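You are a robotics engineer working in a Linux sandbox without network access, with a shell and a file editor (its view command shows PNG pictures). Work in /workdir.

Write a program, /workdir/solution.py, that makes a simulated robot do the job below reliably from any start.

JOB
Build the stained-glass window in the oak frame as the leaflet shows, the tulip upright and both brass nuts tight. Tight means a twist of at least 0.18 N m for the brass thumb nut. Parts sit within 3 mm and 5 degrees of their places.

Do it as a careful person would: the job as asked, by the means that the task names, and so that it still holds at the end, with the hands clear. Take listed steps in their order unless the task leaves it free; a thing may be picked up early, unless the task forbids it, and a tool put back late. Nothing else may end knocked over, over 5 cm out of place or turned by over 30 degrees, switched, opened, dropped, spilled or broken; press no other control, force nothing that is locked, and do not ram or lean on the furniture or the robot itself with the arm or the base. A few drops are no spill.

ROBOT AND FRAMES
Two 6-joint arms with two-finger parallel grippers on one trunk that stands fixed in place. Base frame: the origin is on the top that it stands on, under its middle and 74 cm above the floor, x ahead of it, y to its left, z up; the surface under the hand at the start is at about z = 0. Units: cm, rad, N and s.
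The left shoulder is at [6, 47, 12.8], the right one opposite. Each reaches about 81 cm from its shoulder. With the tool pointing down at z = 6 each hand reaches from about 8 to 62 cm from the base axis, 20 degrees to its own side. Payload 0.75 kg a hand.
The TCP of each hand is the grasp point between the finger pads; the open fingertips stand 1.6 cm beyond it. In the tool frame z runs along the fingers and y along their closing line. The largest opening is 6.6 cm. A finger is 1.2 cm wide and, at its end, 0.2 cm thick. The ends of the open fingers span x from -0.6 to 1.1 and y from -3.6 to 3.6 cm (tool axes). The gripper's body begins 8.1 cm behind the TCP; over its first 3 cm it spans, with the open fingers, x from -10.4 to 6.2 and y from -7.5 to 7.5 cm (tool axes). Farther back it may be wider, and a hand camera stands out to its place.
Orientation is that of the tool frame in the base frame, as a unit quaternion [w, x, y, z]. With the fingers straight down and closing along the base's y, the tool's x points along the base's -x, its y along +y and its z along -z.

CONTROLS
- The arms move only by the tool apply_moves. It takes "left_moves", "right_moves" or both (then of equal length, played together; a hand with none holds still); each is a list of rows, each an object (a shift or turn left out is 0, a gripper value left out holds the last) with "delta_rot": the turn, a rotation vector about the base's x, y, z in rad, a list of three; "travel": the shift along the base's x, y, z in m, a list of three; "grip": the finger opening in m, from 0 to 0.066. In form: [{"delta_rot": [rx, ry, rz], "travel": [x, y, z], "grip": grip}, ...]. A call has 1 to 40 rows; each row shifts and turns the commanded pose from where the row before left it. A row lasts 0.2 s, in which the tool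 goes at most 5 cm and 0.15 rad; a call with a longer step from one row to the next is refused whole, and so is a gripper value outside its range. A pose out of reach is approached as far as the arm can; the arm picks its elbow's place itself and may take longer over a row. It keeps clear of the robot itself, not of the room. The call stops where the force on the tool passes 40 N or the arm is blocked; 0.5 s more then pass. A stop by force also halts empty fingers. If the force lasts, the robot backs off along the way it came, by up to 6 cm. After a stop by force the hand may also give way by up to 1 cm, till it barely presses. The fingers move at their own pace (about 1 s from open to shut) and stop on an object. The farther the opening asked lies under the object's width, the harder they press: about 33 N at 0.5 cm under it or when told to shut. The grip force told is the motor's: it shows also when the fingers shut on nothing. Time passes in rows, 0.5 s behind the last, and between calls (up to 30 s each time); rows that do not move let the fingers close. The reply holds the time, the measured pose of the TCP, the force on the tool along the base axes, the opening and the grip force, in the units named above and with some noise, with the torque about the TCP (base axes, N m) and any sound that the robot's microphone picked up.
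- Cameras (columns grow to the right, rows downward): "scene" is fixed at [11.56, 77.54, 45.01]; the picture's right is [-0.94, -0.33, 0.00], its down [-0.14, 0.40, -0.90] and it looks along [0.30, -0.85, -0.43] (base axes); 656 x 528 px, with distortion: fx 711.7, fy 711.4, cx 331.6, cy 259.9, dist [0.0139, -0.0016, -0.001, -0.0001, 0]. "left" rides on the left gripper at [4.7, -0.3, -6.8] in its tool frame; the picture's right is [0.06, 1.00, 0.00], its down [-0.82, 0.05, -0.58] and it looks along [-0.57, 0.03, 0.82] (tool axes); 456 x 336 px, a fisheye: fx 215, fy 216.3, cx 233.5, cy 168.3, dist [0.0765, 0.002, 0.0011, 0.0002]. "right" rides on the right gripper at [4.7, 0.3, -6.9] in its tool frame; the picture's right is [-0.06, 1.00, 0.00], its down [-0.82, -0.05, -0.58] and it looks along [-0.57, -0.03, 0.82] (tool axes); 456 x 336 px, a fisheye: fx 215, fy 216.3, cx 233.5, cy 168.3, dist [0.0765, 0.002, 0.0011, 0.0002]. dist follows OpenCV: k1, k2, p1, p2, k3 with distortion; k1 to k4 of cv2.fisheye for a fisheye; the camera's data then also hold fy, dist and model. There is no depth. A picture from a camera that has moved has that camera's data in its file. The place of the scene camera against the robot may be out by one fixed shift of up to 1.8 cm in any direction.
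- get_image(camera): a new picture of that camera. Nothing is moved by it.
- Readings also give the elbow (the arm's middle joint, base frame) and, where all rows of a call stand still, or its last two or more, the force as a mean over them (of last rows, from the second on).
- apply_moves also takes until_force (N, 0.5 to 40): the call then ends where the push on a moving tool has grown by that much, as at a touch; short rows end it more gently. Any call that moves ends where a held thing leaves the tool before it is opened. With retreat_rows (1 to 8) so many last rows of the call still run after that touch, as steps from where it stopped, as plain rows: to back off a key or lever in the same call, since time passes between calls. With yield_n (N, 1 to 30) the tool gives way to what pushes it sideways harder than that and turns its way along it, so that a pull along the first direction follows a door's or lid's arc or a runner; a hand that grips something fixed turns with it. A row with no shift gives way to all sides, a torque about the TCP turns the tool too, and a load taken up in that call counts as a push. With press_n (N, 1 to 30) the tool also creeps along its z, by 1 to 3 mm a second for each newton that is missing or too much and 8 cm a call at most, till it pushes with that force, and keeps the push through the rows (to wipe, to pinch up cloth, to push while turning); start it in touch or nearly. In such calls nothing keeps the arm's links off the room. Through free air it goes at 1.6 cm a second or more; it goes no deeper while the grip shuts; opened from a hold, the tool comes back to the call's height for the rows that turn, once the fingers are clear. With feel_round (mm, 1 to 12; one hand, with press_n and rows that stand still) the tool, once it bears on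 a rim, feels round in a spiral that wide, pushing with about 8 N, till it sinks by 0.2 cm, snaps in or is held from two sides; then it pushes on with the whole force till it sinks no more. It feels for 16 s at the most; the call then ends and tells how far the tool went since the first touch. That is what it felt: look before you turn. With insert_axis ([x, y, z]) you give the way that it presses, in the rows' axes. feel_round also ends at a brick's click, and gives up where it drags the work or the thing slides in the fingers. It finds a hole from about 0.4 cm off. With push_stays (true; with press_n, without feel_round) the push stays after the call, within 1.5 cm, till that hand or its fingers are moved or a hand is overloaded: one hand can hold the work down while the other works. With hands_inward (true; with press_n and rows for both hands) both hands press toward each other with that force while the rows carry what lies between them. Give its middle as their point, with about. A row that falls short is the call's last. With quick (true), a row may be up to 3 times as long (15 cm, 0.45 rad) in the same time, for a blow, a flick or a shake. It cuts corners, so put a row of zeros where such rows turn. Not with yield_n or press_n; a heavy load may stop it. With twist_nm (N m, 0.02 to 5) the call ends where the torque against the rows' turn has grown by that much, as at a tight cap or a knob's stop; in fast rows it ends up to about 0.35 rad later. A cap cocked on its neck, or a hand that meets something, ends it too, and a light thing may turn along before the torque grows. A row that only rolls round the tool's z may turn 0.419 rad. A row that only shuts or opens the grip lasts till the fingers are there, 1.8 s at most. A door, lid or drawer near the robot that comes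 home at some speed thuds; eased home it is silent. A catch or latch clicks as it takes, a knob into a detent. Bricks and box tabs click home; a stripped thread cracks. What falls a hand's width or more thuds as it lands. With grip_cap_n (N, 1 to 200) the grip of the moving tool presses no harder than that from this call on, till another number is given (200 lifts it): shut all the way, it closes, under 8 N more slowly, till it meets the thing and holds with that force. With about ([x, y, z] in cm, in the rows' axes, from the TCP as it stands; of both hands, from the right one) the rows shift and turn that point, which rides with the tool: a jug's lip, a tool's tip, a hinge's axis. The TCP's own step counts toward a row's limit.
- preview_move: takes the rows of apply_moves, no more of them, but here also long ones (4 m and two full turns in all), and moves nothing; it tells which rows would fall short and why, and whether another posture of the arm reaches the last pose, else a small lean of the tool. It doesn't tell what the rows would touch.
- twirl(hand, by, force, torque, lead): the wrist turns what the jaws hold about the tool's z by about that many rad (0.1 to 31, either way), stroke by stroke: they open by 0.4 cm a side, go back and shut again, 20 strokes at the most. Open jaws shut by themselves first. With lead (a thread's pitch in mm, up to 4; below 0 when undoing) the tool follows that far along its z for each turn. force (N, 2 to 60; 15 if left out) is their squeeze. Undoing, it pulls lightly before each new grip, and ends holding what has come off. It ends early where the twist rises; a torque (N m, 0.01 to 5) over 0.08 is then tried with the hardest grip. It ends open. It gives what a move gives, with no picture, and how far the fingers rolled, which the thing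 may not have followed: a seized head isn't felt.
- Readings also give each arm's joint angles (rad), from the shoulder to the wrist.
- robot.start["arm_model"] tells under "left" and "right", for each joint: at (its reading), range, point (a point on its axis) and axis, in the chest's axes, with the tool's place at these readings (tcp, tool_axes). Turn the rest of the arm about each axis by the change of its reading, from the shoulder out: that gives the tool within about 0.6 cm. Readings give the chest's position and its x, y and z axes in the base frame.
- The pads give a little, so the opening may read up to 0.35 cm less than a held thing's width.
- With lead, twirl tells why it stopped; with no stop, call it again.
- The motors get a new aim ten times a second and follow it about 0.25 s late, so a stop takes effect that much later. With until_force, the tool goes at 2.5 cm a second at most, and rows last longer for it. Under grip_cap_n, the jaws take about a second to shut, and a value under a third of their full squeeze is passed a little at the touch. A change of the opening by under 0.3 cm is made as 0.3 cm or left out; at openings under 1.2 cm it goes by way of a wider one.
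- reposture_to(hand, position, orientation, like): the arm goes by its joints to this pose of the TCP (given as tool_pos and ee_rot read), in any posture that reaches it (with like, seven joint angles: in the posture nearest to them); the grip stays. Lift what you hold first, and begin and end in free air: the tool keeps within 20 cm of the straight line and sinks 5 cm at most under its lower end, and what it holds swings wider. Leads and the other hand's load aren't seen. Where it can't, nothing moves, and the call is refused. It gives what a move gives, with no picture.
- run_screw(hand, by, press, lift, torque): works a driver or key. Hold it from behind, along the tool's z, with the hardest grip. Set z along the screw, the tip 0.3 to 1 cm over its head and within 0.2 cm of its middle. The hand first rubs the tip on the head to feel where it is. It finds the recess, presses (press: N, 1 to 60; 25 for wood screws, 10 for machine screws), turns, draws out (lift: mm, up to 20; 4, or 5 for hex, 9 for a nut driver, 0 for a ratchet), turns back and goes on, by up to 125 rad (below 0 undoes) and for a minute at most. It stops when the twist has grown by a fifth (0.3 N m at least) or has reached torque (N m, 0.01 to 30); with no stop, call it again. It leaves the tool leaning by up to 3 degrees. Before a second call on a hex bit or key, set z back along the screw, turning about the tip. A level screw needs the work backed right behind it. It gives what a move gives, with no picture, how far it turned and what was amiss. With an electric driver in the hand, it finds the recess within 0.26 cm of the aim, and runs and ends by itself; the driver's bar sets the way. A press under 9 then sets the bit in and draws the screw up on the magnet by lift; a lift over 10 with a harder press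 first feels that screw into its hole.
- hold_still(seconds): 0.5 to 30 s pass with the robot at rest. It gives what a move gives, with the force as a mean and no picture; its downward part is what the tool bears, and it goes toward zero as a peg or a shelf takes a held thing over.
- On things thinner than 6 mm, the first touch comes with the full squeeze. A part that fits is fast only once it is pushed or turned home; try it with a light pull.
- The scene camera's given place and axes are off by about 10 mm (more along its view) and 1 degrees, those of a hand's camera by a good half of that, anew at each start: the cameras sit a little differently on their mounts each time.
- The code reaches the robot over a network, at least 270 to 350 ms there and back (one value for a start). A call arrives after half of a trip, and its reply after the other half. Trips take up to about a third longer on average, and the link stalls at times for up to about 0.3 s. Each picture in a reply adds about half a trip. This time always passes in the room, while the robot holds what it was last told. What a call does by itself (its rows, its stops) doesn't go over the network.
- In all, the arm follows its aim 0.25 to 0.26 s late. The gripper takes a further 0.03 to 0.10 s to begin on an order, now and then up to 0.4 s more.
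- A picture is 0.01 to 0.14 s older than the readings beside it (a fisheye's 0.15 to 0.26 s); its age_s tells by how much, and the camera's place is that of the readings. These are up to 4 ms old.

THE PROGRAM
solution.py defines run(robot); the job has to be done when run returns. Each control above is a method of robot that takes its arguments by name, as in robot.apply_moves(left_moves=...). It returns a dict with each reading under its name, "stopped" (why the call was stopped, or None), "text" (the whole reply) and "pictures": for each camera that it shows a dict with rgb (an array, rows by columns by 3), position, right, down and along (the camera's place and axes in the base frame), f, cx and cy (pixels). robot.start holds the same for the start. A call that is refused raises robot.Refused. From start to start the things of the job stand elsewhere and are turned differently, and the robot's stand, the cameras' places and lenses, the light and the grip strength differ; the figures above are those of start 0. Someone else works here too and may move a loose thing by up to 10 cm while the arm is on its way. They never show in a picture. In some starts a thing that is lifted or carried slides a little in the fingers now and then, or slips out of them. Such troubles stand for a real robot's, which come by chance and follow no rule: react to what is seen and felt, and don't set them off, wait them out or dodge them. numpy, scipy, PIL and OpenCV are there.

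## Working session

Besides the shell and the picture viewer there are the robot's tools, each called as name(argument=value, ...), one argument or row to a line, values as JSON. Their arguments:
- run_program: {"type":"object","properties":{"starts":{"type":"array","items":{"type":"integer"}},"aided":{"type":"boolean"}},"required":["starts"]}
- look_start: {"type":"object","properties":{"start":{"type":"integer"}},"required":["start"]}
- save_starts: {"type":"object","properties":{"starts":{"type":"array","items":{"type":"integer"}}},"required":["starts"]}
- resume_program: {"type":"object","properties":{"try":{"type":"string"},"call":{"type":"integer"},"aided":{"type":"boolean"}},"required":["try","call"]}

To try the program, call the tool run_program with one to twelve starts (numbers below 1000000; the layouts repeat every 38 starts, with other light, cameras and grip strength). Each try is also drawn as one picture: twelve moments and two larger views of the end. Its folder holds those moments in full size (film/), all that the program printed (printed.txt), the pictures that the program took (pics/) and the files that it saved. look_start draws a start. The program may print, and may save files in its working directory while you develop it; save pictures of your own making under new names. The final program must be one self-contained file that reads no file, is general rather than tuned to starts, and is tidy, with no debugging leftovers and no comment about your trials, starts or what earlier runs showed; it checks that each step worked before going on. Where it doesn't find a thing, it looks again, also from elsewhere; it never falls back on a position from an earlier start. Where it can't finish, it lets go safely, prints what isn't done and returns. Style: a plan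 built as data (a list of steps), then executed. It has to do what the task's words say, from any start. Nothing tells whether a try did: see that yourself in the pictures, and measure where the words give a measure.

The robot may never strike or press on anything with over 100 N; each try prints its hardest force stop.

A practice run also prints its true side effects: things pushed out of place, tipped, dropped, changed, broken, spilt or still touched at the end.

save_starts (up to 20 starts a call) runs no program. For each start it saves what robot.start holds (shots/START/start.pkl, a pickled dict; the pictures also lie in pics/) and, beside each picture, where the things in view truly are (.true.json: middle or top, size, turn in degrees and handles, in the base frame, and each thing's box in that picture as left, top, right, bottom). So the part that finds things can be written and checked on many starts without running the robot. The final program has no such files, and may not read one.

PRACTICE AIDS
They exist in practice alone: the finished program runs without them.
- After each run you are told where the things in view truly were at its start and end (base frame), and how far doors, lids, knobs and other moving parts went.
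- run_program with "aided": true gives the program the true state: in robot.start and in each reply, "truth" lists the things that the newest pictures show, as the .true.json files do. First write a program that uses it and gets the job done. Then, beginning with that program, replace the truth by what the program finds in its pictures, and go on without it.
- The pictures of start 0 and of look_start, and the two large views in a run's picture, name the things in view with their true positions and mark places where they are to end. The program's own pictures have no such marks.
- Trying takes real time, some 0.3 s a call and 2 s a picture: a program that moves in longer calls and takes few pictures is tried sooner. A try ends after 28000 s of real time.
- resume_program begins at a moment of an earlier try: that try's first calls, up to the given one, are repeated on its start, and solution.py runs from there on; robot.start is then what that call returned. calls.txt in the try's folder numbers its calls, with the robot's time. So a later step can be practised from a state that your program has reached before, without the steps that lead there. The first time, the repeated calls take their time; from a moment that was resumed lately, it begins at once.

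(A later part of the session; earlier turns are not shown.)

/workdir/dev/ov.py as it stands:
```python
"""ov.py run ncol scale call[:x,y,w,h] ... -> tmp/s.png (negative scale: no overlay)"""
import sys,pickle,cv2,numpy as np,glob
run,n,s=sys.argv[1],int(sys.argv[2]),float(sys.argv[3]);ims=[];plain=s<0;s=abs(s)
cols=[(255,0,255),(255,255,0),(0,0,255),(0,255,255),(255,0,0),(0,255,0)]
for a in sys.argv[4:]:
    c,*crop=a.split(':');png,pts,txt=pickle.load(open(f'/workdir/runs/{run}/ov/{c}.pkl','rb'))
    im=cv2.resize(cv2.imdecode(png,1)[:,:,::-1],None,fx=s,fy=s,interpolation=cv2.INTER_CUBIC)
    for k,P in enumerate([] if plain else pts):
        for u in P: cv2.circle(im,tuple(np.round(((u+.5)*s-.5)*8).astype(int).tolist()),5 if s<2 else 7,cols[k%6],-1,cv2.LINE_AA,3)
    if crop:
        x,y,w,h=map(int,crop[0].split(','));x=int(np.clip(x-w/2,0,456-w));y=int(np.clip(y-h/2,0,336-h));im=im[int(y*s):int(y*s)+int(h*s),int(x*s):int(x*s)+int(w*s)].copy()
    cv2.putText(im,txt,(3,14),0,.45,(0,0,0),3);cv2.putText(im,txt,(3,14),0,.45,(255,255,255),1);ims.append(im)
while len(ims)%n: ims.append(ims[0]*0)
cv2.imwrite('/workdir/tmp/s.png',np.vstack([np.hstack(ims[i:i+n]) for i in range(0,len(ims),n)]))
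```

```bash
cd /workdir && grep -vE "^  pic|^   try|^CK|  see |^    at|  aim" runs/026_start678/log.txt | cut -c1-200 | sed -n '1,140p'
```

```text
NUMBER 678 /workdir/runs/026_start678
survey []
STEP 0 long strip
  reach 26 long strip [ 38.5  -25.71  10.  ] right w 1.2 open 3.2 cost 3.84 askew [0. 0. 0.] misses 0
  shut 35 1.15 lean 50 [ 0.   -0.15 -0.18 -0.33  0.   -0.  ]
    held-err 37 [-0.25  0.15  0.04] tilt 1 0
  hold 37 1.15 [ 0.13 -0.01  0.06 -0.39  0.61  0.29]
 over 39 release 0.0 lean 50 frame-err [-0.32  0.2 ]
    held-err 41 [-0.19  0.12  0.12] tilt 1 1
  hold 41 1.15 [ 0.11 -0.01  0.08 -0.32  0.87  0.32]
    held-err 42 [-0.19  0.14  0.22] tilt 1 1
    held-err 44 [-0.26 -0.01  0.17] tilt 3 0
  hold 44 1.15 [ 0.08 -0.01  0.03 -0.8   2.39  0.05]
    held-err 45 [-0.24  0.02  0.29] tilt 3 1
    held-err 49 [-0.26 -0.33 -2.18] tilt 3 0
   SLIDE 0.5
  hold 49 1.15 [ 1.34 -0.02  1.14 -0.67  1.08  0.3 ]
    held-err 50 [-0.23  0.25 -1.41] tilt 3 2
    held-err 57 [-0.2  -0.2  -1.55] tilt 2 0
  hold 57 1.15 [ 1.16 -0.02  0.98 -1.13  0.95 -0.18]
    held-err 58 [-0.18  0.06 -1.18] tilt 2 2
   SLIDE -1.0
TROUBLE 60 the long strip jams
 over 62 release 0.0 lean 53 frame-err [-0.17  0.01]
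    held-err 64 [-0.16  0.01 -1.19] tilt 1 0
   SLIDE 1.5
  hold 64 1.15 [-0.06 -0.03  0.12 -1.    3.38  0.03]
    held-err 65 [-0.17  0.06  0.25] tilt 1 0
TROUBLE 66 the long strip has slid in the fingers
 over 68 release 0.0 lean 53 frame-err [-0.15 -0.02]
    held-err 70 [0.06 0.2  0.21] tilt 1 0
  hold 70 1.15 [-0.25 -0.04  0.24 -1.27  2.87 -0.33]
    held-err 71 [0.06 0.19 0.21] tilt 1 0
    held-err 73 [0.03 0.05 0.05] tilt 1 0
   SLIDE 0.5
  hold 73 1.15 [-0.11 -0.03  0.21 -1.33  2.05 -0.45]
    held-err 74 [0.03 0.02 0.19] tilt 1 0
    held-err 96 [0.1  0.3  0.09] tilt 6 0
  hold 96 1.15 [-0.26 -0.04  0.21 -1.61  9.03 -0.13]
    held-err 97 [ 0.08 -0.04  0.14] tilt 6 7
    held-err 99 [ 0.24 -0.27  0.19] tilt 2 0
  hold 99 1.15 [-0.18 -0.03  0.13 -1.32  9.62  0.01]
    held-err 100 [ 0.24 -0.22  0.23] tilt 2 0
    held-err 121 [ 0.23 -0.09  0.18] tilt 4 0
  hold 121 1.15 [-0.33 -0.03  0.28 -0.83 15.06  0.63]
    held-err 122 [ 0.22 -0.17  0.23] tilt 4 5
   SLIDE -0.5
TROUBLE 123 the long strip has slid in the fingers
 HANDOVER 123
    held-err 127 [ 0.11 -0.24 -0.22] tilt 64 63
   SLIDE 0.5
  hold 127 1.15 [-0.43 -0.03  0.24 -0.84 15.8   0.51]
  reach 127 long strip [33.5   4.36 36.49] left w 1.2 open 3.2 cost 6.0 askew [0. 0. 0.] misses 0
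    held-err 131 [ 0.52 -0.55  0.14] tilt 64 64
    held-err 133 [ 0.29 -0.48  0.02] tilt 64 64
  shut 136 1.15 lean 88 [ 0.   -0.03  0.06 -0.14  0.    0.  ]
    held-err 139 [ 0.35 -0.43  0.04] tilt 64 63
  hold 139 1.15 [-0.08 -0.01 -0.   -0.17 -0.01 -0.23]
 over 141 release 0.0 lean 49 frame-err [ 0.2  -0.29]
    held-err 144 [ 0.35 -0.11 -0.44] tilt 179 1
  hold 144 1.15 [ -0.56   0.     0.41 115.04  -0.11 136.75]
    held-err 145 [ 0.35 -0.02 -0.45] tilt 179 1
    held-err 147 [ 0.26 -0.23 -0.11] tilt 179 0
  hold 147 1.15 [ -0.46  -0.01   0.29 114.56   0.22 137.45]
    held-err 148 [ 0.26 -0.24 -0.12] tilt 179 0
   SLIDE -4.5
    TRUTH 153 long lead strip [ 38.1 -12.7  16. ] -179.0 179
   SLIDE 1.5
  hold 153 1.15 [ -2.78   0.02   2.21 114.75  -2.69 137.29]
    held-err 154 [ 0.27 -0.22 -3.19] tilt 179 0
   SLIDE 2.75
TROUBLE 155 the long strip has slid in the fingers
 over 157 release 0.0 lean 50 frame-err [ 0.22 -0.3 ]
    held-err 159 [ 0.26 -0.18 -0.01] tilt 180 0
  hold 159 1.15 [ -0.4    0.01   0.24 114.84  -2.78 137.17]
    held-err 160 [ 0.26 -0.18 -0.04] tilt 180 1
    held-err 162 [ 0.26 -0.22  0.02] tilt 179 0
  hold 162 1.15 [ -0.41   0.01   0.24 114.78  -2.93 137.24]
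    held-err 163 [ 0.26 -0.21  0.02] tilt 179 0
    held-err 185 [ 0.23 -0.21 -0.09] tilt 179 0
  hold 185 1.15 [ -0.43   0.02   0.29 114.1   -3.16 137.52]
    held-err 186 [ 0.23 -0.22 -0.1 ] tilt 179 0
    held-err 188 [ 0.23 -0.26  0.11] tilt 180 0
  hold 188 1.15 [ -0.4    0.01   0.24 113.76  -3.12 137.89]
    held-err 189 [ 0.23 -0.25  0.1 ] tilt 180 0
    held-err 209 [ 0.22 -0.18  0.03] tilt 175 1
  hold 209 1.15 [ -0.47   0.02   0.29 109.04  -3.15 141.58]
    held-err 210 [ 0.22 -0.18 -0.06] tilt 175 5
    held-err 212 [ 0.24 -0.25  0.08] tilt 180 0
  hold 212 1.15 [ -0.43   0.01   0.23 108.77  -2.96 141.89]
    held-err 213 [ 0.24 -0.26  0.05] tilt 180 0
    held-err 220 [ 0.23 -0.27 -0.02] tilt 180 0
  hold 220 1.15 [ -0.45   0.01   0.26 108.87  -2.95 141.84]
    held-err 221 [ 0.23 -0.19 -0.02] tilt 180 0
    TRUTH 225 long lead strip [ 38.2 -12.6  10. ] 179.0 180
 located 226 [ 0.    0.    0.    0.    0.01 -1.43]
STEP 1 long strip
  reach 227 long strip [ 38.41 -32.14  10.  ] right w 1.2 open 3.2 cost 0.9 askew [0. 0. 0.] misses 0
  shut 235 1.15 lean 49 [ 0.    0.09  0.07  0.32 -0.    0.  ]
    held-err 237 [-0.18 -0.07 -0.07] tilt 1 1
  hold 237 1.15 [ 0.18 -0.    0.09 -0.25  0.36 -0.15]
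 over 239 release 0.0 lean 50 frame-err [ 0.26 -0.31]
    held-err 242 [ 0.01 -0.29  0.1 ] tilt 1 1
  hold 242 1.15 [ 0.17 -0.    0.1  -0.21 -0.07 -0.06]
    held-err 243 [ 0.01 -0.28  0.08] tilt 1 1
    held-err 245 [ 0.2  -0.24 -0.05] tilt 1 0
  hold 245 1.15 [ 0.16  0.01  0.1   0.17 -0.37 -0.37]
    held-err 246 [ 0.2  -0.24 -0.06] tilt 0 0
    held-err 268 [ 0.25 -0.3  -0.05] tilt 1 0
  hold 268 1.15 [ 0.19  0.01  0.17  0.53 -1.51 -0.24]
    held-err 269 [ 0.25 -0.22 -0.16] tilt 1 1
    held-err 271 [ 0.19 -0.21 -0.04] tilt 0 0
  hold 271 1.15 [ 0.25  0.02  0.12  1.14 -1.88 -0.62]
    held-err 272 [ 0.19 -0.17 -0.04] tilt 0 0
    held-err 291 [ 0.19 -0.28 -0.01] tilt 1 0
  hold 291 1.15 [ 0.29  0.03  0.12  1.92 -4.18 -0.61]
    held-err 292 [ 0.19 -0.22 -0.03] tilt 1 2
TROUBLE 294 the long strip jams
 over 296 release 0.0 lean 54 frame-err [ 0.21 -0.32]
    held-err 298 [ 0.23 -0.2  -0.16] tilt 1 0
  hold 298 1.15 [ 0.11  0.03  0.15  2.05 -5.33 -1.02]
    held-err 299 [ 0.33 -0.25 -0.24] tilt 1 1
    held-err 301 [ 0.19 -0.34 -0.07] tilt 1 0
  hold 301 1.15 [ 0.17  0.03  0.01  2.18 -6.11 -1.18]
    held-err 302 [ 0.19 -0.33 -0.09] tilt 1 0
    held-err 320 [ 0.16 -0.29 -0.07] tilt 1 0
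  hold 320 1.15 [ 0.2   0.03  0.06  2.26 -6.56 -1.12]
    held-err 321 [ 0.16 -0.26 -0.08] tilt 1 1
    held-err 323 [ 0.25 -0.26 -0.12] tilt 1 0
  hold 323 1.15 [ 0.2   0.03  0.11  1.71 -7.27 -0.7 ]
    held-err 324 [ 0.26 -0.23 -0.14] tilt 1 1
    held-err 337 [ 0.16 -0.21 -0.01] tilt 1 0
  hold 337 1.15 [ 0.24  0.02  0.17  1.48 -7.85 -0.46]
    held-err 338 [ 0.16 -0.16 -0.02] tilt 1 0
    TRUTH 342 long lead strip [ 44.6 -12.5  10. ] -1.0 0
 located 343 [-0.    0.   -0.   -0.    0.   -0.33]
STEP 2 blue pane
  reach 344 blue pane [31.91 14.61  4.6 ] left w 0.4 open 2.4 cost 16.83 askew [0. 0. 0.] misses 0
  shut 353 0.29 lean 45 [0.05 0.   0.12 0.   0.01 0.  ]
    held-err 355 [ 0.01 -0.01  0.02] tilt 0 0
```

```bash
cd /workdir && grep -E "pic (44|45|49|50|147|148|153|154) " runs/026_start678/log.txt; cd dev && python3 ov.py 026_start678 2 2 42 45 145 148
```

```text
  pic 44 r  lo0.69 lo0.69 lo0.68
  pic 45 l  oa0.33 oa0.34 lo0.63 lo0.65 lo0.78
  pic 49 r  lo0.56 lo0.67 lo0.70 lo0.69
  pic 50 l  oa0.32 oa0.35 lo0.75
  pic 147 l  lo0.83
  pic 148 r  oa0.69 oa0.69 lo0.61 lo0.69 lo0.68 lo0.68
  pic 153 l  lo0.51 lo0.53 lo0.50 lo0.84
  pic 154 r  oa0.67 oa0.68 lo0.56 lo0.55 lo0.56 lo0.69
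```

View /workdir/tmp/s.png

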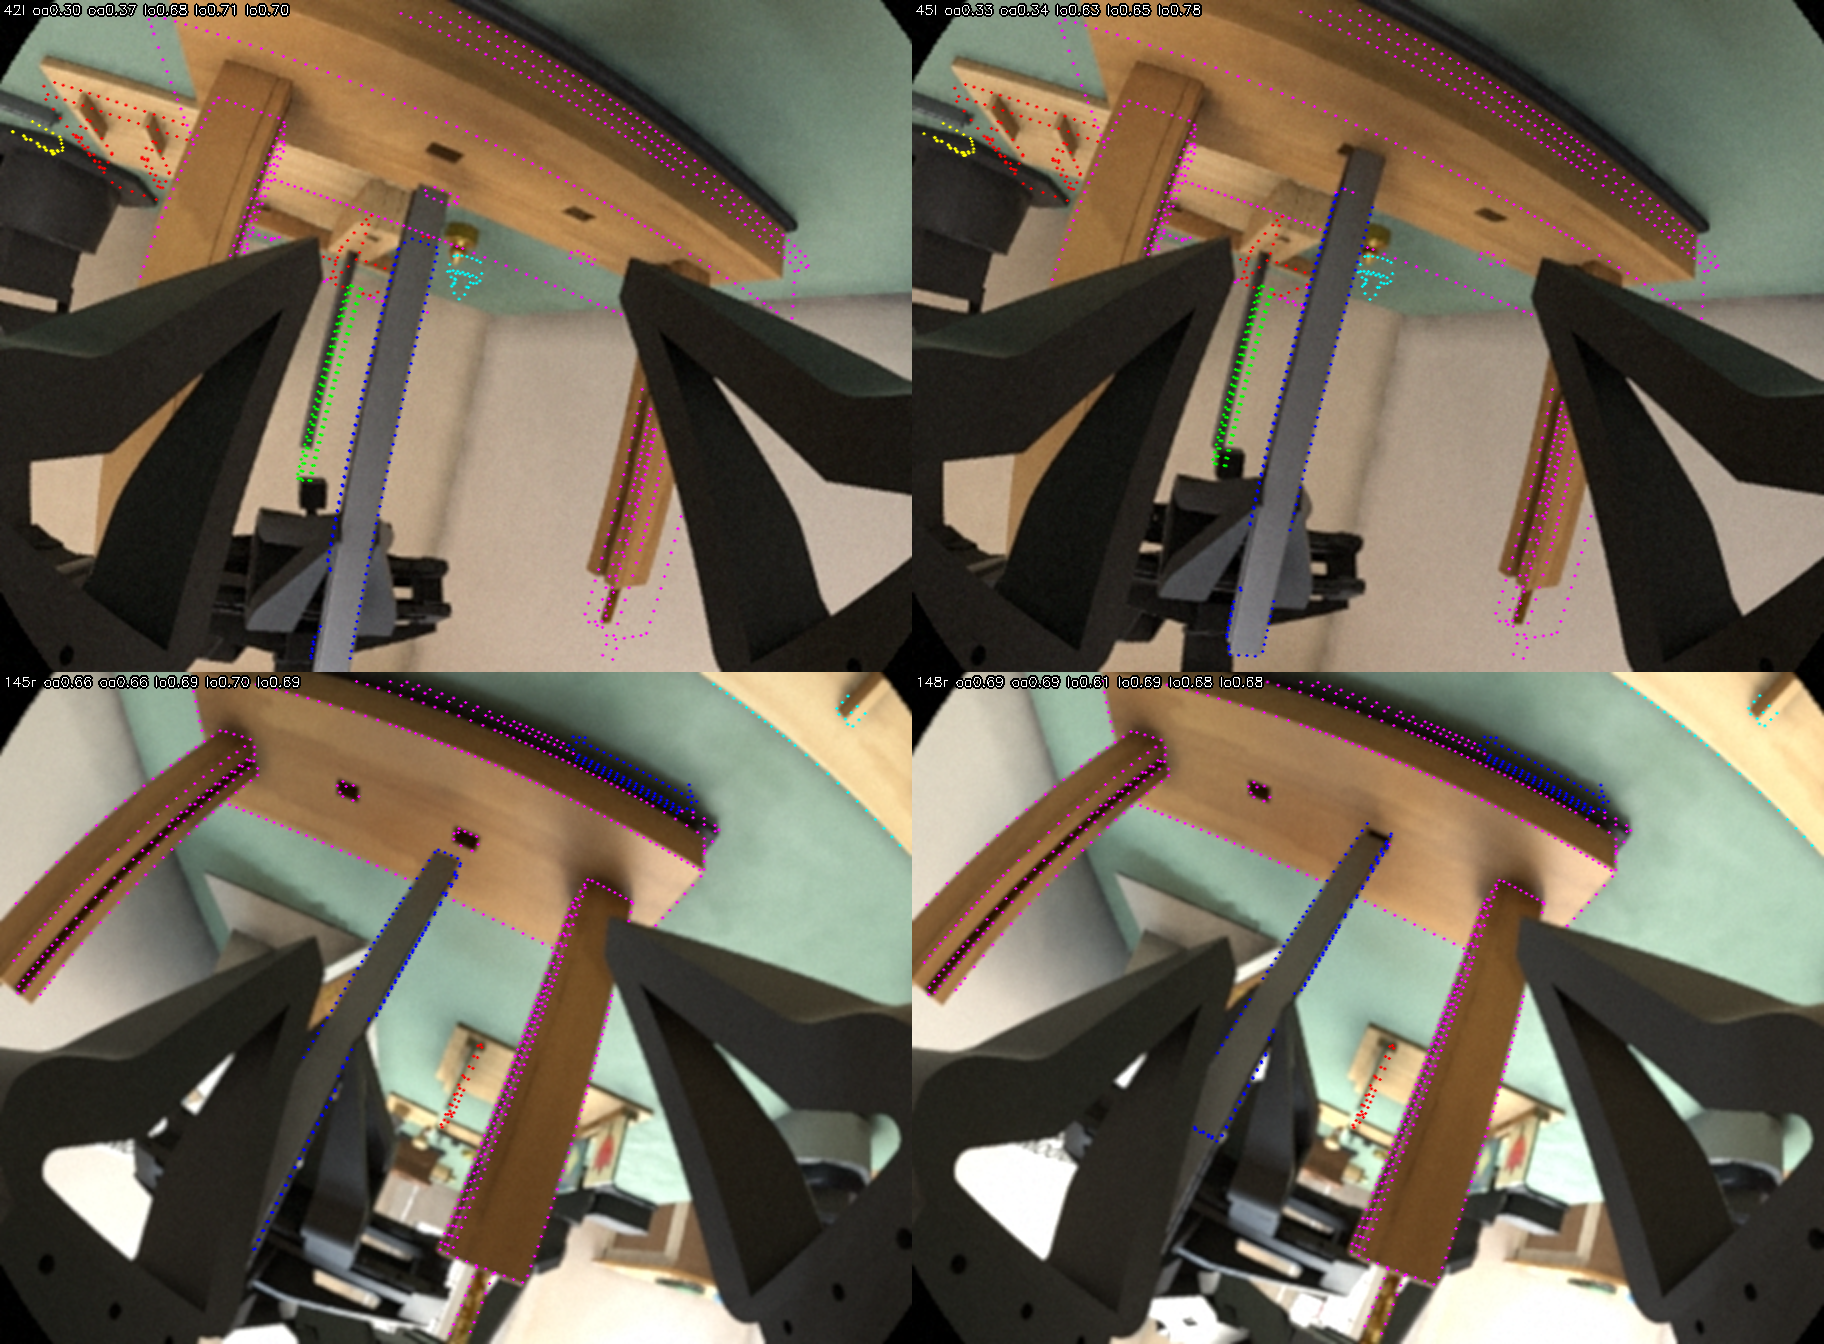

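```bash
cd /workdir && cat src/40_world.py && sed -n '/^def fit/,$p' src/30_vision.py
```

```text
# ---------------------------------------------------------------- what is known

class Body:
    """Something with a pose against its parent, or against the base, and six places in the filter."""

    def __init__(self, slot, kind=None):
        self.slot, self.kind, self.parent, self.place = slot, kind, None, np.eye(4)
        self.name, self.found, self.built = kind and kind.name, False, False
        self.missing, self.failed_picks, self.home = False, (), None

    def world(self):
        return self.parent.world() @ self.place if self.parent else self.place

    def known(self):
        return self.parent.known() if self.parent else self.found

    def middle(self):
        return carry(self.world(), self.kind.shape.middle)

    def slope(self, size):
        """The twist, in the base frame, that each entry of the filter gives it."""
        result = self.parent.slope(size) if self.parent else np.zeros((6, size))
        result[:, self.slot] += adjoint(self.world())
        return result

    def correct(self, step):
        self.place = self.place @ twisted(step[self.slot])


class Arm(Body):
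    """An arm. Its joints are off their readings by fixed amounts; `place` is the rest of the tool's error."""

    OFFSET_DOUBT = np.diag((np.array([0.6, 0.4, 0.4, 2.3, 2.0, 2.3]) * DEG) ** 2)
    REST_DOUBT = spread(0.13, 0.13, 0.13, 0.2, 0.2, 0.2)

    def __init__(self, world, side, start):
        super().__init__(world.allot(self.REST_DOUBT))
        self.side, self.offset_slot, self.offsets = side, world.allot(self.OFFSET_DOUBT), np.zeros(6)
        self.joints = solve_joints(side, tool_reading(side, start))
        self.command, self.opening = self.joints + slackness(side, self.joints)[0][0], start[side + '_grip_width']
        self.mount = invert(tool_reading(side, start)) @ camera_pose(start['pictures'][side])
        self.camera = Body(world.allot(spread(0.55, 0.55, 0.55, 0.5, 0.5, 0.5)))
        self.camera.parent, self.camera.place = self, self.mount
        self.load = self.grip = self.table = self.other = None
        self.found, self.push = True, 0.0

    def tool_at(self, joints):
        return tool_pose(self.side, joints + self.offsets) @ self.place

    def joints_for(self, tools):
        """The readings at which the tool truly has these poses."""
        return solve_joints(self.side, tools @ invert(self.place)) - self.offsets

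    def world(self):
        return self.tool_at(self.joints)

    def slope(self, size):
        result = super().slope(size)
        result[:, self.offset_slot] = joint_twists(link_poses(self.side, self.joints + self.offsets)[0])
        return result

    def correct(self, step):
        super().correct(step)
        self.offsets = self.offsets + step[self.offset_slot]

    def shapes(self, joints=None):
        """Its links and its hand, for the other arm to see and to keep clear of."""
        links = link_poses(self.side, (self.joints if joints is None else joints) + self.offsets)[0]
        return [(UPPER_SHAPE, links[UPPER]), (FORE_SHAPE, links[FORE]),
                (hand_shape(round(self.opening, 1)), links[TOOL] @ self.place)]


class World:
    """The arms and the things, with one covariance over the errors of them all."""

    def __init__(self, start):
        self.covariance, self.things, self.blanks = np.zeros((0, 0)), [], []
        self.arms = left, right = [Arm(self, side, start) for side in SHOULDERS]
        left.other, right.other = right, left
        self.room = room_shapes() + UNSEEN_THINGS + UNSEEN_LEAFLET

    def parts(self):
        return self.things + self.arms + [arm.camera for arm in self.arms]

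    def allot(self, covariance):
        self.covariance = block_diag(self.covariance, covariance)
        return slice(len(self.covariance) - 6, len(self.covariance))

    def add(self, kind, parent=None, place=np.eye(4), covariance=np.zeros((6, 6))):
        thing = Body(self.allot(covariance), kind)
        thing.parent, thing.place = parent, place
        self.things.append(thing)
        return thing

    def reset(self, thing, parent, place, covariance):
        """Sets a pose anew, forgetting what was known of it."""
        thing.parent, thing.place, thing.found, thing.missing = parent, place, True, False
        self.covariance[thing.slot], self.covariance[:, thing.slot] = 0, 0
        self.loosen(thing, covariance)

    def loosen(self, body, covariance):
        self.covariance[body.slot, body.slot] += covariance

    def slope(self, body, against=None):
        """How the filter's entries move a body against another, as a twist in its own frame."""
        size = len(self.covariance)
        return adjoint(invert(body.world())) @ (body.slope(size) - (against.slope(size) if against else 0))

    def doubt(self, body, against=None):
        slope = self.slope(body, against)
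        return slope @ self.covariance @ slope.T

    def attach(self, thing, parent):
        """Gives a thing another parent where it is."""
        change = np.eye(len(self.covariance))
        change[thing.slot] = self.slope(thing, parent)
        self.covariance = change @ self.covariance @ change.T
        thing.place, thing.parent = (invert(parent.world()) if parent else np.eye(4)) @ thing.world(), parent

    def lose(self, thing):
        """Notes that a thing may lie anywhere below where it was; right over its stand, it may be back in that."""
        self.attach(thing, None)
        if thing.home and norm((thing.home[0].world() @ thing.home[1] - thing.place)[:2] @ np.r_[thing.kind.shape.middle, 1]) < 4:
            self.reset(thing, *thing.home, NUDGED)
        thing.found, thing.missing = False, True

    def relabel(self, thing, twin):
        """Gives a thing other axes, which leave its shape where it is."""
        change = np.eye(len(self.covariance))
        change[thing.slot, thing.slot] = adjoint(invert(twin))
        thing.place, self.covariance = thing.place @ twin, change @ self.covariance @ change.T

    def arm_moved(self, arm, joints):
        """Takes a new reading; the farther the arm went, the less its last error tells."""
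        way = norm(joints - arm.joints)
        kept = np.exp(-way / 6 - (way / 0.8) ** 2)
        arm.joints, arm.place = joints, twisted(kept * twist_of(arm.place))
        self.covariance[arm.slot] *= kept
        self.covariance[:, arm.slot] *= kept
        self.loosen(arm, (1 - kept ** 2) * arm.REST_DOUBT)

    def learn(self, body, camera, seen):
        """Takes in a fit of a body that a camera has seen."""
        relative, total = invert(camera.world()) @ seen.place, np.zeros(len(self.covariance))
        for _ in range(3):
            slope = self.slope(body, camera)
            link = self.covariance @ slope.T
            gain = link @ np.linalg.inv(np.eye(6) + seen.information @ (slope @ link + MODEL_DOUBT))
            miss = twist_of(invert(body.world()) @ camera.world() @ relative) + slope @ total
            step = gain @ (seen.information @ miss + seen.pull) - total
            total += step
            for part in self.parts():
                part.correct(step)
            if np.abs(step).max() < 0.005:
                break
        self.covariance -= gain @ seen.information @ link.T
        self.covariance = (self.covariance + self.covariance.T) / 2

    def save(self):
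        return self.covariance.copy(), [(part, dict(vars(part))) for part in self.parts()]

    def restore(self, state):
        self.covariance = state[0].copy()
        for part, values in state[1]:
            vars(part).update(values)

    def shapes(self, without=()):
        return [(thing.kind.shape, thing.world()) for thing in self.things if thing.known() and thing not in without]

    def obstacles(self, arm):
        return self.room + self.shapes([arm.load]) + arm.other.shapes()
def fit(views, shape, expected, covariance, others, wanted=None):
    """Fits a shape to pictures, from its expected pose and the covariance of that (in its own frame)."""
    place, covariance = expected, covariance + LEAST_DOUBT
    outlines = outlines_of(views, shape, place, others, wanted)
    for share in (1.0, 0.2):
        if not outlines:
            break
        slopes = np.concatenate([outline.slopes(place) for outline in outlines])
        if np.einsum('nij,jk,nik->n', slopes, covariance * share, slopes).mean() < (1.0 if share == 1 else 8.0):
            break
        offset = twist_of(invert(place) @ expected)
        place = place @ twisted(search(outlines, place, covariance * share, offset * share))
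        outlines = outlines_of(views, shape, place, others, wanted)
    if not outlines:
        return Fit(expected, np.zeros((6, 6)), np.zeros(6), 0.0, 0.0)
    firmness = block_diag(np.linalg.inv(covariance), 1 / BLEED ** 2)
    weight = np.concatenate([outline.weight for outline in outlines])
    crowd = np.concatenate([np.bincount(outline.edge)[outline.edge] for outline in outlines])
    trust = weight / (0.2 ** 2 + 0.2 ** 2 * crowd)
    for reach, scale in ((3.0, 1.2), (2.5, 0.8), (2.0, 0.6), (2.0, 0.5)):
        offset, clear, slope = (np.concatenate(a) for a in zip(*[o.measure(place, reach) for o in outlines]))
        step, back = np.zeros(7), np.r_[twist_of(invert(place) @ expected), 0]
        for _ in range(3):
            strength = trust * clear / (1 + ((offset - slope @ step) / scale) ** 2)
            information = slope.T @ (strength[:, None] * slope)
            step = np.linalg.solve(information + firmness, slope.T @ (strength * offset) + firmness @ back)
        place = place @ twisted(step[:6])
    offset = offset - slope @ step
    information = information[:6, :6] - np.outer(information[6, :6], information[6, :6]) / (information + firmness)[6, 6]
    quality = agreement(offset, clear) @ weight / weight.sum()
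    return Fit(place, information, slope.T[:6] @ (strength * offset), quality, weight.sum())
```

```bash
cd /workdir && grep -vE "^  pic|^   try|^CK|held-err|  see |^    at|  aim|  hold" runs/026_start678/log.txt | cut -c1-200 | sed -n '/STEP 7/,$p' | head -50; grep -vE "^  pic|^   try|^CK|held-err|  see |^    at|  aim|  hold" runs/026_start662/log.txt | cut -c1-200 | head -120
```

```text
STEP 7 short strip
TROUBLE 573 no hand can bring the short strip to its place
 SEARCH 573 short strip [ 32.82 -18.1    0.47]
 found 579 [ 37.64 -18.07   0.57] [-0.02 -0.03  1.  ]
TROUBLE 579 no hand can bring the short strip to its place
 SEARCH 579 short strip [ 37.64 -18.07   0.57]
 found 583 [ 44.18 -17.98   0.48] [-0.08 -0.03  1.  ]
TROUBLE 583 no hand can bring the short strip to its place
 SEARCH 583 short strip [ 44.18 -17.98   0.48]
 found 587 [ 38.99 -18.     0.58] [-0.01 -0.02  1.  ]
TROUBLE 587 no hand can bring the short strip to its place
 SEARCH 587 short strip [ 38.99 -18.     0.58]
 found 591 [ 32.79 -18.07   0.52] [ 0.1  -0.02  0.99]
TROUBLE 591 no hand can bring the short strip to its place
 SEARCH 591 short strip [ 32.79 -18.07   0.52]
 found 595 [ 32.2  -18.22   0.56] [0.03 0.03 1.  ]
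  reach 595 short strip [ 32.2  -18.22   0.56] right w 6.0 open 6.6 cost 21.83 askew [0. 0. 0.] misses 0
TROUBLE 599 the short strip is not seen where it was
 SEARCH 599 short strip [ 32.2  -18.22   0.56]
 found 603 [ 36.89 -18.02   0.59] [-0.   -0.02  1.  ]
TROUBLE 603 no hand can bring the short strip to its place
 SEARCH 603 short strip [ 36.89 -18.02   0.59]
 found 607 [ 47.47 -17.93   0.62] [0.01 0.02 1.  ]
TROUBLE 607 no hand can bring the short strip to its place
 SEARCH 607 short strip [ 47.47 -17.93   0.62]
 found 611 [ 41.8  -17.97   0.58] [ 0.02 -0.07  1.  ]
TROUBLE 611 no hand can bring the short strip to its place
 SEARCH 611 short strip [ 41.8  -17.97   0.58]
 found 615 [ 51.05 -17.8    0.44] [-0.19 -0.    0.98]
TROUBLE 615 no hand can bring the short strip to its place
 SEARCH 615 short strip [ 51.05 -17.8    0.44]
 found 619 [ 45.14 -17.93   0.59] [ 0.05 -0.    1.  ]
TROUBLE 619 no hand can bring the short strip to its place
 SEARCH 619 short strip [ 45.14 -17.93   0.59]
 found 623 [ 42.29 -18.01   0.6 ] [-0.03 -0.04  1.  ]
  reach 623 short strip [ 42.29 -18.01   0.6 ] right w 6.0 open 6.6 cost 26.44 askew [0. 0. 0.] misses 1
TROUBLE 634 the fingers missed the short strip
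 SEARCH 634 short strip [ 42.38 -18.02   0.51]
 found 638 [ 50.89 -17.97   0.58] [ 0.05 -0.01  1.  ]
TROUBLE 638 no hand can bring the short strip to its place
 SEARCH 638 short strip [ 50.89 -17.97   0.58]
 found 642 [ 43.02 -17.94   0.6 ] [ 0.02 -0.01  1.  ]
TROUBLE 642 no hand can bring the short strip to its place
GIVE UP no hand can bring the short strip to its place
END 7 ['0@60:the long strip jams', '0@66:the long strip has slid in the fingers', '0@123:the long strip has slid in the fingers', '0@155:the long strip has slid in the fingers', '1@294:the long strip 
NUMBER 662 /workdir/runs/026_start662
survey []
STEP 0 long strip
  reach 26 long strip [ 41.01 -25.46  10.  ] right w 1.2 open 3.2 cost 0.9 askew [0. 0. 0.] misses 0
  shut 34 1.15 lean 50 [ 0.   -0.02  0.06 -0.06  0.   -0.  ]
    TRUTH 36 long lead strip [ 40.6 -32.2  13.4] -86.0 9
    TRUTH 36 short lead strip [ 34.7 -36.3   3.6] 109.0 8
    TRUTH 36 strip board [ 31.6 -31.6   4. ] -86.0 8
TROUBLE 38 the long strip has slipped out of the fingers
 SEARCH 38 long strip [ 36.94 -17.94  18.21]
    TRUTH 41 long lead strip [ 40.7 -22.4  10.2] -128.0 15
    TRUTH 41 long lead strip [ 37.  -27.2  10.2] -128.0 15
    TRUTH 41 short lead strip [ 27.1 -34.4   0.5] 116.0 90
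    TRUTH 41 short lead strip [14.  -7.9  0.6] 85.0 0
    TRUTH 41 top rail [ 16.4 -12.4   1. ] 174.0 0
    TRUTH 41 strip board [ 28.  -19.2   4.8] -128.0 13
 found 43 [ 43.   -11.57   0.7 ] [ 0.27  0.96 -0.  ]
  reach 43 long strip [ 41.04 -31.37  10.  ] right w 1.2 open 3.2 cost 0.9 askew [0. 0. 0.] misses 0
TROUBLE 48 the long strip is not seen where it was
 SEARCH 48 long strip [ 41.04 -31.37  10.  ]
 found 53 [ 35.76 -24.82   9.88] [ 0.03 -0.01  1.  ]
  reach 53 long strip [ 35.76 -24.82   9.88] right w 1.2 open 3.2 cost 3.85 askew [0. 0. 0.] misses 1
TROUBLE 58 the long strip is not seen where it was
 SEARCH 58 long strip [ 35.76 -24.82   9.88]
 found 66 [ 35.56 -25.1    9.94] [ 0.01 -0.04  1.  ]
  reach 66 long strip [ 35.56 -25.1    9.94] right w 1.2 open 3.2 cost 3.86 askew [0. 0. 0.] misses 2
  shut 74 1.15 lean 41 [ 0.    0.08  0.07  0.27 -0.    0.  ]
    TRUTH 76 long lead strip [ 40.5 -22.6  10.2] -128.0 15
   SLIDE 0.5
 over 78 release 0.0 lean 52 frame-err [-0.02  0.62]
   SLIDE -1.25
   SLIDE -1.75
   SLIDE 1.0
   SLIDE -1.25
   SLIDE 2.25
   SLIDE -2.5
   SLIDE -1.0
TROUBLE 136 the long strip has slid in the fingers
 over 138 release 0.0 lean 57 frame-err [-0.    0.56]
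   SLIDE -0.75
    TRUTH 141 long lead strip [35.6 -7.  18.4] 3.0 0
   SLIDE 4.75
TROUBLE 142 the long strip has slid in the fingers
 over 144 release 0.0 lean 57 frame-err [0.   0.56]
   SLIDE -3.0
   SLIDE 3.5
   SLIDE -2.75
   SLIDE 2.5
   SLIDE 0.25
   SLIDE 0.25
TROUBLE 211 the long strip has slid in the fingers
 over 213 release 0.0 lean 67 frame-err [-0.03  0.58]
   SLIDE 0.25
   SLIDE 0.5
TROUBLE 287 the long strip has slid in the fingers
 over 289 release 0.0 lean 75 frame-err [-0.03  0.58]
TROUBLE 360 the long strip has slid in the fingers
 over 362 release 0.0 lean 85 frame-err [-0.03  0.55]
    TRUTH 405 long lead strip [ 40.8 -22.5  10.3] -125.0 14
    TRUTH 405 strip board [ 28.  -19.9   4.6] -126.0 13
    TRUTH 418 long lead strip [ 41.  -23.3  10.3] -125.0 13
    TRUTH 418 long lead strip [35.4 -7.  10. ] 2.0 0
    TRUTH 418 strip board [ 28.4 -20.6   4.4] -125.0 12
 located 419 [-0.01  0.    0.04 -0.    0.    0.48]
STEP 1 long strip
TROUBLE 419 no hand can bring the long strip to its place
 SEARCH 419 long strip [ 42.92 -11.61   0.7 ]
 found 426 [ 42.23 -11.22   0.53] [-0.01  1.   -0.01]
TROUBLE 426 no hand can bring the long strip to its place
 SEARCH 426 long strip [ 42.23 -11.22   0.53]
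 found 430 [ 42.27 -11.19   0.4 ] [0.02 1.   0.  ]
TROUBLE 430 no hand can bring the long strip to its place
 SEARCH 430 long strip [ 42.27 -11.19   0.4 ]
 found 434 [ 42.26 -11.07   0.94] [0.06 1.   0.01]
TROUBLE 434 no hand can bring the long strip to its place
 SEARCH 434 long strip [ 42.26 -11.07   0.94]
 found 438 [ 42.3  -11.1    0.37] [ 0.  1. -0.]
TROUBLE 438 no hand can bring the long strip to its place
 SEARCH 438 long strip [ 42.3  -11.1    0.37]
 found 442 [ 41.89 -11.07   0.33] [-0.  1. -0.]
TROUBLE 442 no hand can bring the long strip to its place
 SEARCH 442 long strip [ 41.89 -11.07   0.33]
 found 446 [ 40.6  -11.2    0.41] [-0.    1.    0.01]
TROUBLE 446 no hand can bring the long strip to its place
 SEARCH 446 long strip [ 40.6  -11.2    0.41]
 found 450 [ 41.86 -11.17   0.62] [ 0.    1.   -0.01]
TROUBLE 450 no hand can bring the long strip to its place
 SEARCH 450 long strip [ 41.86 -11.17   0.62]
 found 454 [ 41.52 -11.15   0.42] [-0.  1.  0.]
TROUBLE 454 no hand can bring the long strip to its place
 SEARCH 454 long strip [ 41.52 -11.15   0.42]
 found 458 [ 42.25 -11.09   0.36] [0. 1. 0.]
TROUBLE 458 no hand can bring the long strip to its place
 SEARCH 458 long strip [ 42.25 -11.09   0.36]
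 found 462 [ 41.93 -10.92   0.75] [ 0.39  0.92 -0.01]
TROUBLE 462 no hand can bring the long strip to its place
 SEARCH 462 long strip [ 41.93 -10.92   0.75]
 found 466 [ 41.52 -11.1    3.27] [ 0.04  1.   -0.07]
  reach 466 long strip [ 41.52 -11.1    3.27] right w 1.2 open 3.2 cost 3.15 askew [0. 0. 0.] misses 0
TROUBLE 478 the fingers missed the long strip
 SEARCH 478 long strip [ 42.67 -11.16   2.93]
 found 483 [ 42.33 -10.99   0.59] [ 0.04  1.   -0.03]
TROUBLE 483 no hand can bring the long strip to its place
 SEARCH 483 long strip [ 42.33 -10.99   0.59]
 found 487 [ 42.26 -11.05   0.3 ] [0.03 1.   0.01]
TROUBLE 487 no hand can bring the long strip to its place
GIVE UP no hand can bring the long strip to its place
END 1 ['0@38:the long strip has slipped out of the fingers', '0@48:the long strip is not seen where it was', '0@58:the long strip is not seen where it was', '0@136:the long strip has slid in the finge
```

```bash
cd /workdir && sed -n '/^def frame_solids/,/^def rail_solids/p' src/20_shapes.py; grep -n "^[A-Z_, ]* = " src/20_shapes.py; cat src/57_survey.py
```

```text
def frame_solids():
    """The oak frame: x runs along the window, y across it."""
    base, post = (0.53, BASE_TOP), (BASE_TOP, POST_TOP)
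    half = [box((SOCKET_U + 0.63, 13.03), 0.46, base, OAK), box((9.53, 11.43), 1.075, post, OAK),
            *mirrored([box((9.1, 9.53), (0.27, 1.075), post, OAK)], Y),
            lathe([(0.275, POST_TOP), (0.275, STUD_TOP - 0.15), (0.15, STUD_TOP)], BRASS, STUD_U, 12)]
    return [box(13.5, 4.8, (0, base[0]), BLACK), box(SOCKET_U - 0.63, 0.46, base, OAK),
            *mirrored([box(13.03, (0.46, 4.3), base, OAK)], Y), *mirrored(half, X)]


def long_solids():
    """A long strip, from its foot up; the grooves open along x."""
    return [box(WEB / 2, 0.3, (0, LONG_LENGTH), LEAD), *mirrored([box(0.6, (0.3, 0.45), (0, LONG_LENGTH), LEAD)], Y)]


def short_solids():
    """A short strip about its middle, along x; the grooves open along z."""
    return [box(2.51, 0.3, HEART / 2, LEAD), *mirrored([box(2.51, (0.3, 0.45), 0.6, LEAD)], Y),
            *mirrored([box((2.51, 3.0), 0.185, HEART / 2, LEAD)], X)]


def pane_solids():
    return [box(PANE_WIDTH / 2, 0.2, (0, PANE_HEIGHT), GLASS, ANY)]


def rail_solids():
5:TABLE, OAK, PLY, LEAD, BRASS, BLACK, PAPER, GLASS, STAINED, ANY = range(10)
105:BASE_TOP, POST_TOP, STUD_TOP = 3.36, 19.28, 21.9
106:SOCKET_U, SOCKET_FLOOR, POST_U, STUD_U = 3.22, 0.8, 10.3, 10.5
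107:PANE_WIDTH, PANE_HEIGHT, LONG_LENGTH, WEB, HEART = 6.0, 7.6, 18.4, 0.3, 0.6
108:RAIL_HEIGHT, RAIL_LIP, BOARD_TOP = 1.4, 0.5, 0.8
109:RACK_PLACES = tuple(itertools.product((-4.3, 4.3), (-8.5, 0.0, 8.5)))
110:HOLDER_PLACES = ((-5.22, 10.26), (0.7, 10.26))
111:FINGERTIP, WIDEST = 1.6, 6.6


# ---------------------------------------------------------------- finding everything

SURVEY_SPOTS = {'left': ((30, 22), (45, 12), (32, -3), (18, 5), (30, 32)),
                'right': ((30, -8), (48, -15), (45, -42), (25, -45), (12, -22), (28, -25))}
PANE_COLOURS = {'blue pane': (0.07, 0.05), 'amber pane': (0.36, -0.46),
                'leaf pane': (0.13, -0.22), 'tulip pane': (0.41, -0.11)}


class Survey:
    """Looks over the whole table and enters the things in the world."""

    def __init__(self, world, driver, eyes):
        self.world, self.driver, self.eyes = world, driver, eyes
        self.frame, self.rack, self.board, self.leaflet = (world.add(kind) for kind in (FRAME, RACK, BOARD, LEAFLET))
        self.stands = [self.frame, self.board, self.rack]
        self.panes = [world.add(PANE, self.rack, shift(x, y, BOARD_TOP), spread(0.08, 0.03, 0.01, 0.4, 0.05, 0.3))
                      for x, y in RACK_PLACES]
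        for x, y in HOLDER_PLACES:
            world.add(LONG, self.board, shift(x, y, BOARD_TOP), spread(0.04, 0.04, 0.01, 0.5, 0.5, 1.5))
        self.loose = [[world.add(kind) for _ in range(count)] for kind, count in ((RAIL, 1), (NUT, 2), (SHORT, 3))]

    def sweep(self, scatter):
        """Views from above of the whole table."""
        views = []
        for arm in self.world.arms:
            self.driver.park(arm.other)
            self.driver.grip(arm, WIDEST)
            for number, spot in enumerate(SURVEY_SPOTS[arm.side]):
                point = np.r_[spot + RANDOM.normal(0, scatter, 2), 0.0]
                if self.eyes.go_to_see(arm, [point], (32, 44), (62, 89), lambda backs: 25 * norm(backs[:, :2]), []):
                    views.append(self.eyes.snap(arm))
                    if number < 3:
                        self.eyes.measure_fingers(views[-1])
        return views

    def run(self, start):
        views = [self.eyes.snap(arm, start['pictures'][arm.side]) for arm in self.world.arms]
        for attempt in range(3):
            views = views[-6:] + self.sweep(4.0 * attempt)
            if self.enter(views):
                return
        raise Trouble('the frame, the rack or the strip board was not found')

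    def enter(self, views):
        for stand in self.stands:
            if not stand.found and self.eyes.find([stand], views):
                for view in self.eyes.best_views(views, stand, 9)[3:]:
                    self.eyes.measure(view, stand)
        if not (all(stand.found for stand in self.stands) and self.name_panes(views)):
            return False
        clear = [view for view in views if view.table is not GLARING]
        self.find_walls(clear)
        self.find_leaflet(clear)
        for things in self.loose:
            self.eyes.find(things, views)
        return True

    def search(self, thing):
        """Looks for a thing that is not where it was thought to be: about there, and then all over the table."""
        last, views = thing.middle() * (1, 1, 0), []
        facing = thing.world()[:3, 1] * (thing.kind is PANE and thing.parent is not None)
        for radius, count in ((13, 2), (20, 2)) if thing.found or thing.missing else ():
            for _ in range(count):
                point = last + RANDOM.normal(0, radius / 3 * (radius > 13), 3) * (1, 1, 0) + Z
                view = self.eyes.view_of([point], (26, 38), (50, 89),
                                         lambda backs: 10 * norm(backs[:, :2]) - 25 * np.abs(backs @ facing),
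                                         self.world.shapes([thing] + self.stands[1:]), views)
                views += [view] if view else []
            if views and self.recognise(thing, views, last, radius):
                return
        for scatter in (0.0, 5.0):
            if self.recognise(thing, self.sweep(scatter), last, np.inf):
                return
        raise Trouble(f'the {thing.name} is nowhere to be seen')

    def find_again(self, thing, views, centre, radius):
        """Finds a thing within a circle, with the heading nearest to its last; else leaves it as it was."""
        if thing.kind is PANE:
            return self.eyes.find_pane(thing, views, *((centre, radius) if radius < 30 else (np.array([30, -8]), 48)))
        before, last = self.world.save(), thing.world()
        if not self.eyes.find([thing], views, lambda spots: norm(spots[..., :2] - centre[:2]) < radius, True):
            self.world.restore(before)
            return False
        if thing.kind in (FRAME, RACK) and thing.place[:3, 0] @ last[:3, 0] < 0:
            self.world.relabel(thing, BOTH_WAYS[1])
        return True

    def recognise(self, thing, views, centre, radius):
        """Checks the stands in these views, and then looks for the thing: where it was, and then about."""
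        for stand in self.stands:
            if max(self.eyes.shown(view, stand) for view in views) > 40:
                quality, state = self.eyes.try_out(stand, None, stand.place, spread(0.5, 0.5, 0.01, 0.03, 0.03, 2), views)
                if quality > 0.5 or not self.find_again(stand, views, stand.middle(), 16) and quality > 0.35:
                    self.world.restore(state)
        if thing in self.stands:
            return not thing.missing
        if thing.parent and not thing.parent.missing:
            place = thing.place
            if thing.kind is PANE:
                likeness, seen = self.eyes.face(views, thing, thing.world(), 3.0).find(thing.name, np.arange(-180, 180, 5) * DEG)
                place = invert(thing.parent.world()) @ seen if likeness > LIKE else place
            quality, state = self.eyes.try_out(thing, thing.parent, place, spread(0.2, 0.1, 0.1, 1.5, 2.5, 1.5), views)
            if quality > 0.35:
                self.world.restore(state)
                return True
        elif thing.found and thing.kind is not PANE:
            quality, state = self.eyes.suppose_there(thing, views)
            if quality > 0.55:
                self.world.restore(state)
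                return True
        return self.find_again(thing, views, centre, radius)

    def name_panes(self, views):
        names = [step.part for step in PLAN if step.part in PANE_COLOURS]
        faces = [self.eyes.face_colours(pane, views) for pane in self.panes]
        if min(len(colours) for colours, _ in faces) < 60:
            return False
        misses = [[norm(colours.mean(0) - PANE_COLOURS[name]) ** 2 for name in names] for colours, _ in faces]
        for pane, index, face in zip(self.panes, linear_sum_assignment(misses)[1], faces):
            pane.name = names[index]
            set_upright(self.world, pane, *face)
        return True

    def find_leaflet(self, views):
        """The leaflet stands on the side of the paper's patch that faces the robot."""
        ground = Ground(list(map(self.eyes.aim, views)), self.world.shapes(), 0.0, PAPER, 0.5)
        _, labels, sizes, _ = cv2.connectedComponentsWithStats(np.uint8(ground.suits > 0.6))
        if len(sizes) < 2 or sizes[1:, -1].max() < 300 or not any(view.arm.side == 'left' for view in views):
            self.world.room += UNSEEN_LEAFLET
            return
        paper = ground.points[labels == 1 + sizes[1:, -1].argmax()]
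        feet = []
        for heading in np.arange(-135, -45, 1.0) * DEG:
            local = carry(turn(Z, -heading), paper)
            feet.append((local[local[:, 1] < local[:, 1].min() + 1.5], heading))
        foot, heading = max(feet, key=lambda entry: len(entry[0]))
        place = turn(Z, heading) @ shift((foot[:, 0].min() + foot[:, 0].max()) / 2, foot[:, 1].min() + 9.6)
        self.world.reset(self.leaflet, None, place, spread(0.5, 0.5, 0.01, 0.03, 0.03, 1.0))

    def find_walls(self, views):
        """The walls stand just beyond where the table is seen to end."""
        ground = Ground(list(map(self.eyes.aim, views)), self.world.shapes(), 0.0, TABLE, 0.5)
        table, (x, y, _) = ground.suits > 0.6, ground.points.transpose(2, 0, 1)
        rows, columns = table.sum(1) > 30, (table & (y < 0)).sum(0) > 30
        seen = rows.any() and columns.any() and any(view.arm.side == 'right' for view in views)
        walls = (y[rows].min() - 3.5, x[:, columns].max() - 0.5) if seen else ()
        self.world.room = room_shapes(*walls, neighbour=self.rack.middle()[1] + 20)


def set_upright(world, pane, colours, heights):
    """Turns a pane's own axes over if its tulip or its leaves show that it stands on its head."""
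    marks = {'tulip pane': colours[:, 0], 'leaf pane': colours[:, 1]}.get(pane.name)
    if marks is not None and len(marks) > 20 and np.corrcoef(marks, heights)[0, 1] < -0.1:
        world.relabel(pane, half_turns(PANE_HEIGHT / 2)[1])
```

```bash
cd /workdir && grep -vE "^  pic|^   try|^CK|  see |^    at|  aim" runs/026_start662/log.txt | cut -c1-200 | sed -n 3,16p;  grep -vE "^  pic|^   try|^CK|  see |^    at|  aim" runs/026_start674/log.txt | cut -c1-200 | sed -n 3,24p; grep -vE "^  pic|^   try|^CK|  see |^    at|  aim" runs/026_start650/log.txt | cut -c1-200 | sed -n '/STEP 1 /,/STEP 2/p' | head -24; grep -l "TRUTH.*strip board" runs/02[2-6]*/log.txt; cd dev; python3 ov.py 026_start662 2 2 30 32 36 41
```

```text
STEP 0 long strip
  reach 26 long strip [ 41.01 -25.46  10.  ] right w 1.2 open 3.2 cost 0.9 askew [0. 0. 0.] misses 0
  shut 34 1.15 lean 50 [ 0.   -0.02  0.06 -0.06  0.   -0.  ]
    held-err 36 [0.5  0.68 0.12] tilt 7 1
    TRUTH 36 long lead strip [ 40.6 -32.2  13.4] -86.0 9
    TRUTH 36 short lead strip [ 34.7 -36.3   3.6] 109.0 8
    TRUTH 36 strip board [ 31.6 -31.6   4. ] -86.0 8
  hold 36 1.18 [-0.18  0.02 -0.    1.48  7.18  0.75]
TROUBLE 38 the long strip has slipped out of the fingers
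 SEARCH 38 long strip [ 36.94 -17.94  18.21]
    TRUTH 41 long lead strip [ 40.7 -22.4  10.2] -128.0 15
    TRUTH 41 long lead strip [ 37.  -27.2  10.2] -128.0 15
    TRUTH 41 short lead strip [ 27.1 -34.4   0.5] 116.0 90
    TRUTH 41 short lead strip [14.  -7.9  0.6] 85.0 0
STEP 0 long strip
  reach 26 long strip [ 39.51 -27.77  10.  ] right w 1.2 open 3.2 cost 29.37 askew [0. 0. 0.] misses 0
  shut 35 1.15 lean 0 [-0.    0.1  -0.01  0.13 -0.   -0.  ]
TROUBLE 37 the long strip has slipped out of the fingers
 SEARCH 37 long strip [ 39.54 -27.78  10.  ]
 found 42 [ 39.56 -27.94   9.98] [ 0. -0.  1.]
  reach 42 long strip [ 41.66 -33.49  10.  ] right w 1.2 open 3.2 cost 29.37 askew [0. 0. 0.] misses 0
  shut 50 1.15 lean 0 [ 0.   -0.01  0.06 -0.17  0.   -0.  ]
    held-err 52 [ 0.13 -0.06  0.  ] tilt 0 1
  hold 52 1.15 [-0.08 -0.   -0.    0.27 -0.05  0.05]
 over 54 release 0.0 lean 1 frame-err [-0.02  0.09]
    held-err 56 [ 0.08  0.05 -0.24] tilt 1 1
  hold 56 1.15 [-0.11 -0.    0.04  0.16 -0.48 -0.05]
    held-err 57 [-0.01  0.03 -0.28] tilt 1 1
    held-err 59 [-0.08  0.11 -0.05] tilt 1 0
  hold 59 1.15 [-0.01 -0.01 -0.13  0.   -0.52 -0.26]
    held-err 60 [-0.04  0.13 -0.06] tilt 1 0
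    held-err 75 [0.1  0.22 0.  ] tilt 1 0
   SLIDE 3.0
  hold 75 1.15 [ 0.04 -0.02 -0.16 -0.57 -1.46 -0.18]
    held-err 76 [-0.01  0.11 -0.04] tilt 1 1
    held-err 78 [-0.05  0.07 -0.04] tilt 1 0
STEP 1 long strip
  reach 80 long strip [ 37.35 -34.9   10.  ] right w 0.9 open 2.9 cost 29.42 askew [0. 0. 0.] misses 0
  shut 88 0.81 lean 15 [-0.   -0.   -0.02 -0.   -0.11  0.  ]
TROUBLE 90 the long strip has slipped out of the fingers
 SEARCH 90 long strip [ 37.42 -34.89  10.  ]
 found 95 [ 37.41 -34.95   9.92] [0.01 0.   1.  ]
  reach 95 long strip [ 37.41 -34.95   9.92] right w 0.9 open 2.9 cost 29.42 askew [0. 0. 0.] misses 0
  shut 104 0.81 lean 14 [-0.03 -0.    0.01  0.    0.07 -0.  ]
    held-err 106 [-0.58 -0.22 -0.16] tilt 0 1
   SLIDE 0.5
  hold 106 0.84 [-0.12 -0.02 -0.03 -0.23 -0.31  0.08]
 over 107 release 0.0 lean 15 frame-err [-0.32 -0.13]
    held-err 109 [-0.25 -0.34 -0.17] tilt 1 0
   SLIDE 2.5
  hold 109 0.81 [  0.98  -0.02   0.27 -45.93   0.52 172.96]
    held-err 110 [-0.22 -0.26 -0.17] tilt 1 1
    held-err 112 [-0.3  -0.16 -0.1 ] tilt 0 0
   SLIDE 1.75
  hold 112 0.81 [  1.02  -0.02   0.2  -45.31   0.38 172.87]
    held-err 113 [-0.28 -0.17 -0.12] tilt 0 0
    held-err 124 [-0.24 -0.08 -0.08] tilt 1 0
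  hold 124 0.81 [  1.03  -0.01   0.19 -45.15   0.23 172.76]
    held-err 125 [-0.23 -0.15 -0.12] tilt 1 0
    TRUTH 129 long lead strip [33.3 -0.1 10. ] -92.0 0
runs/025_start616/log.txt
runs/026_start662/log.txt
runs/026_start680/log.txt
```

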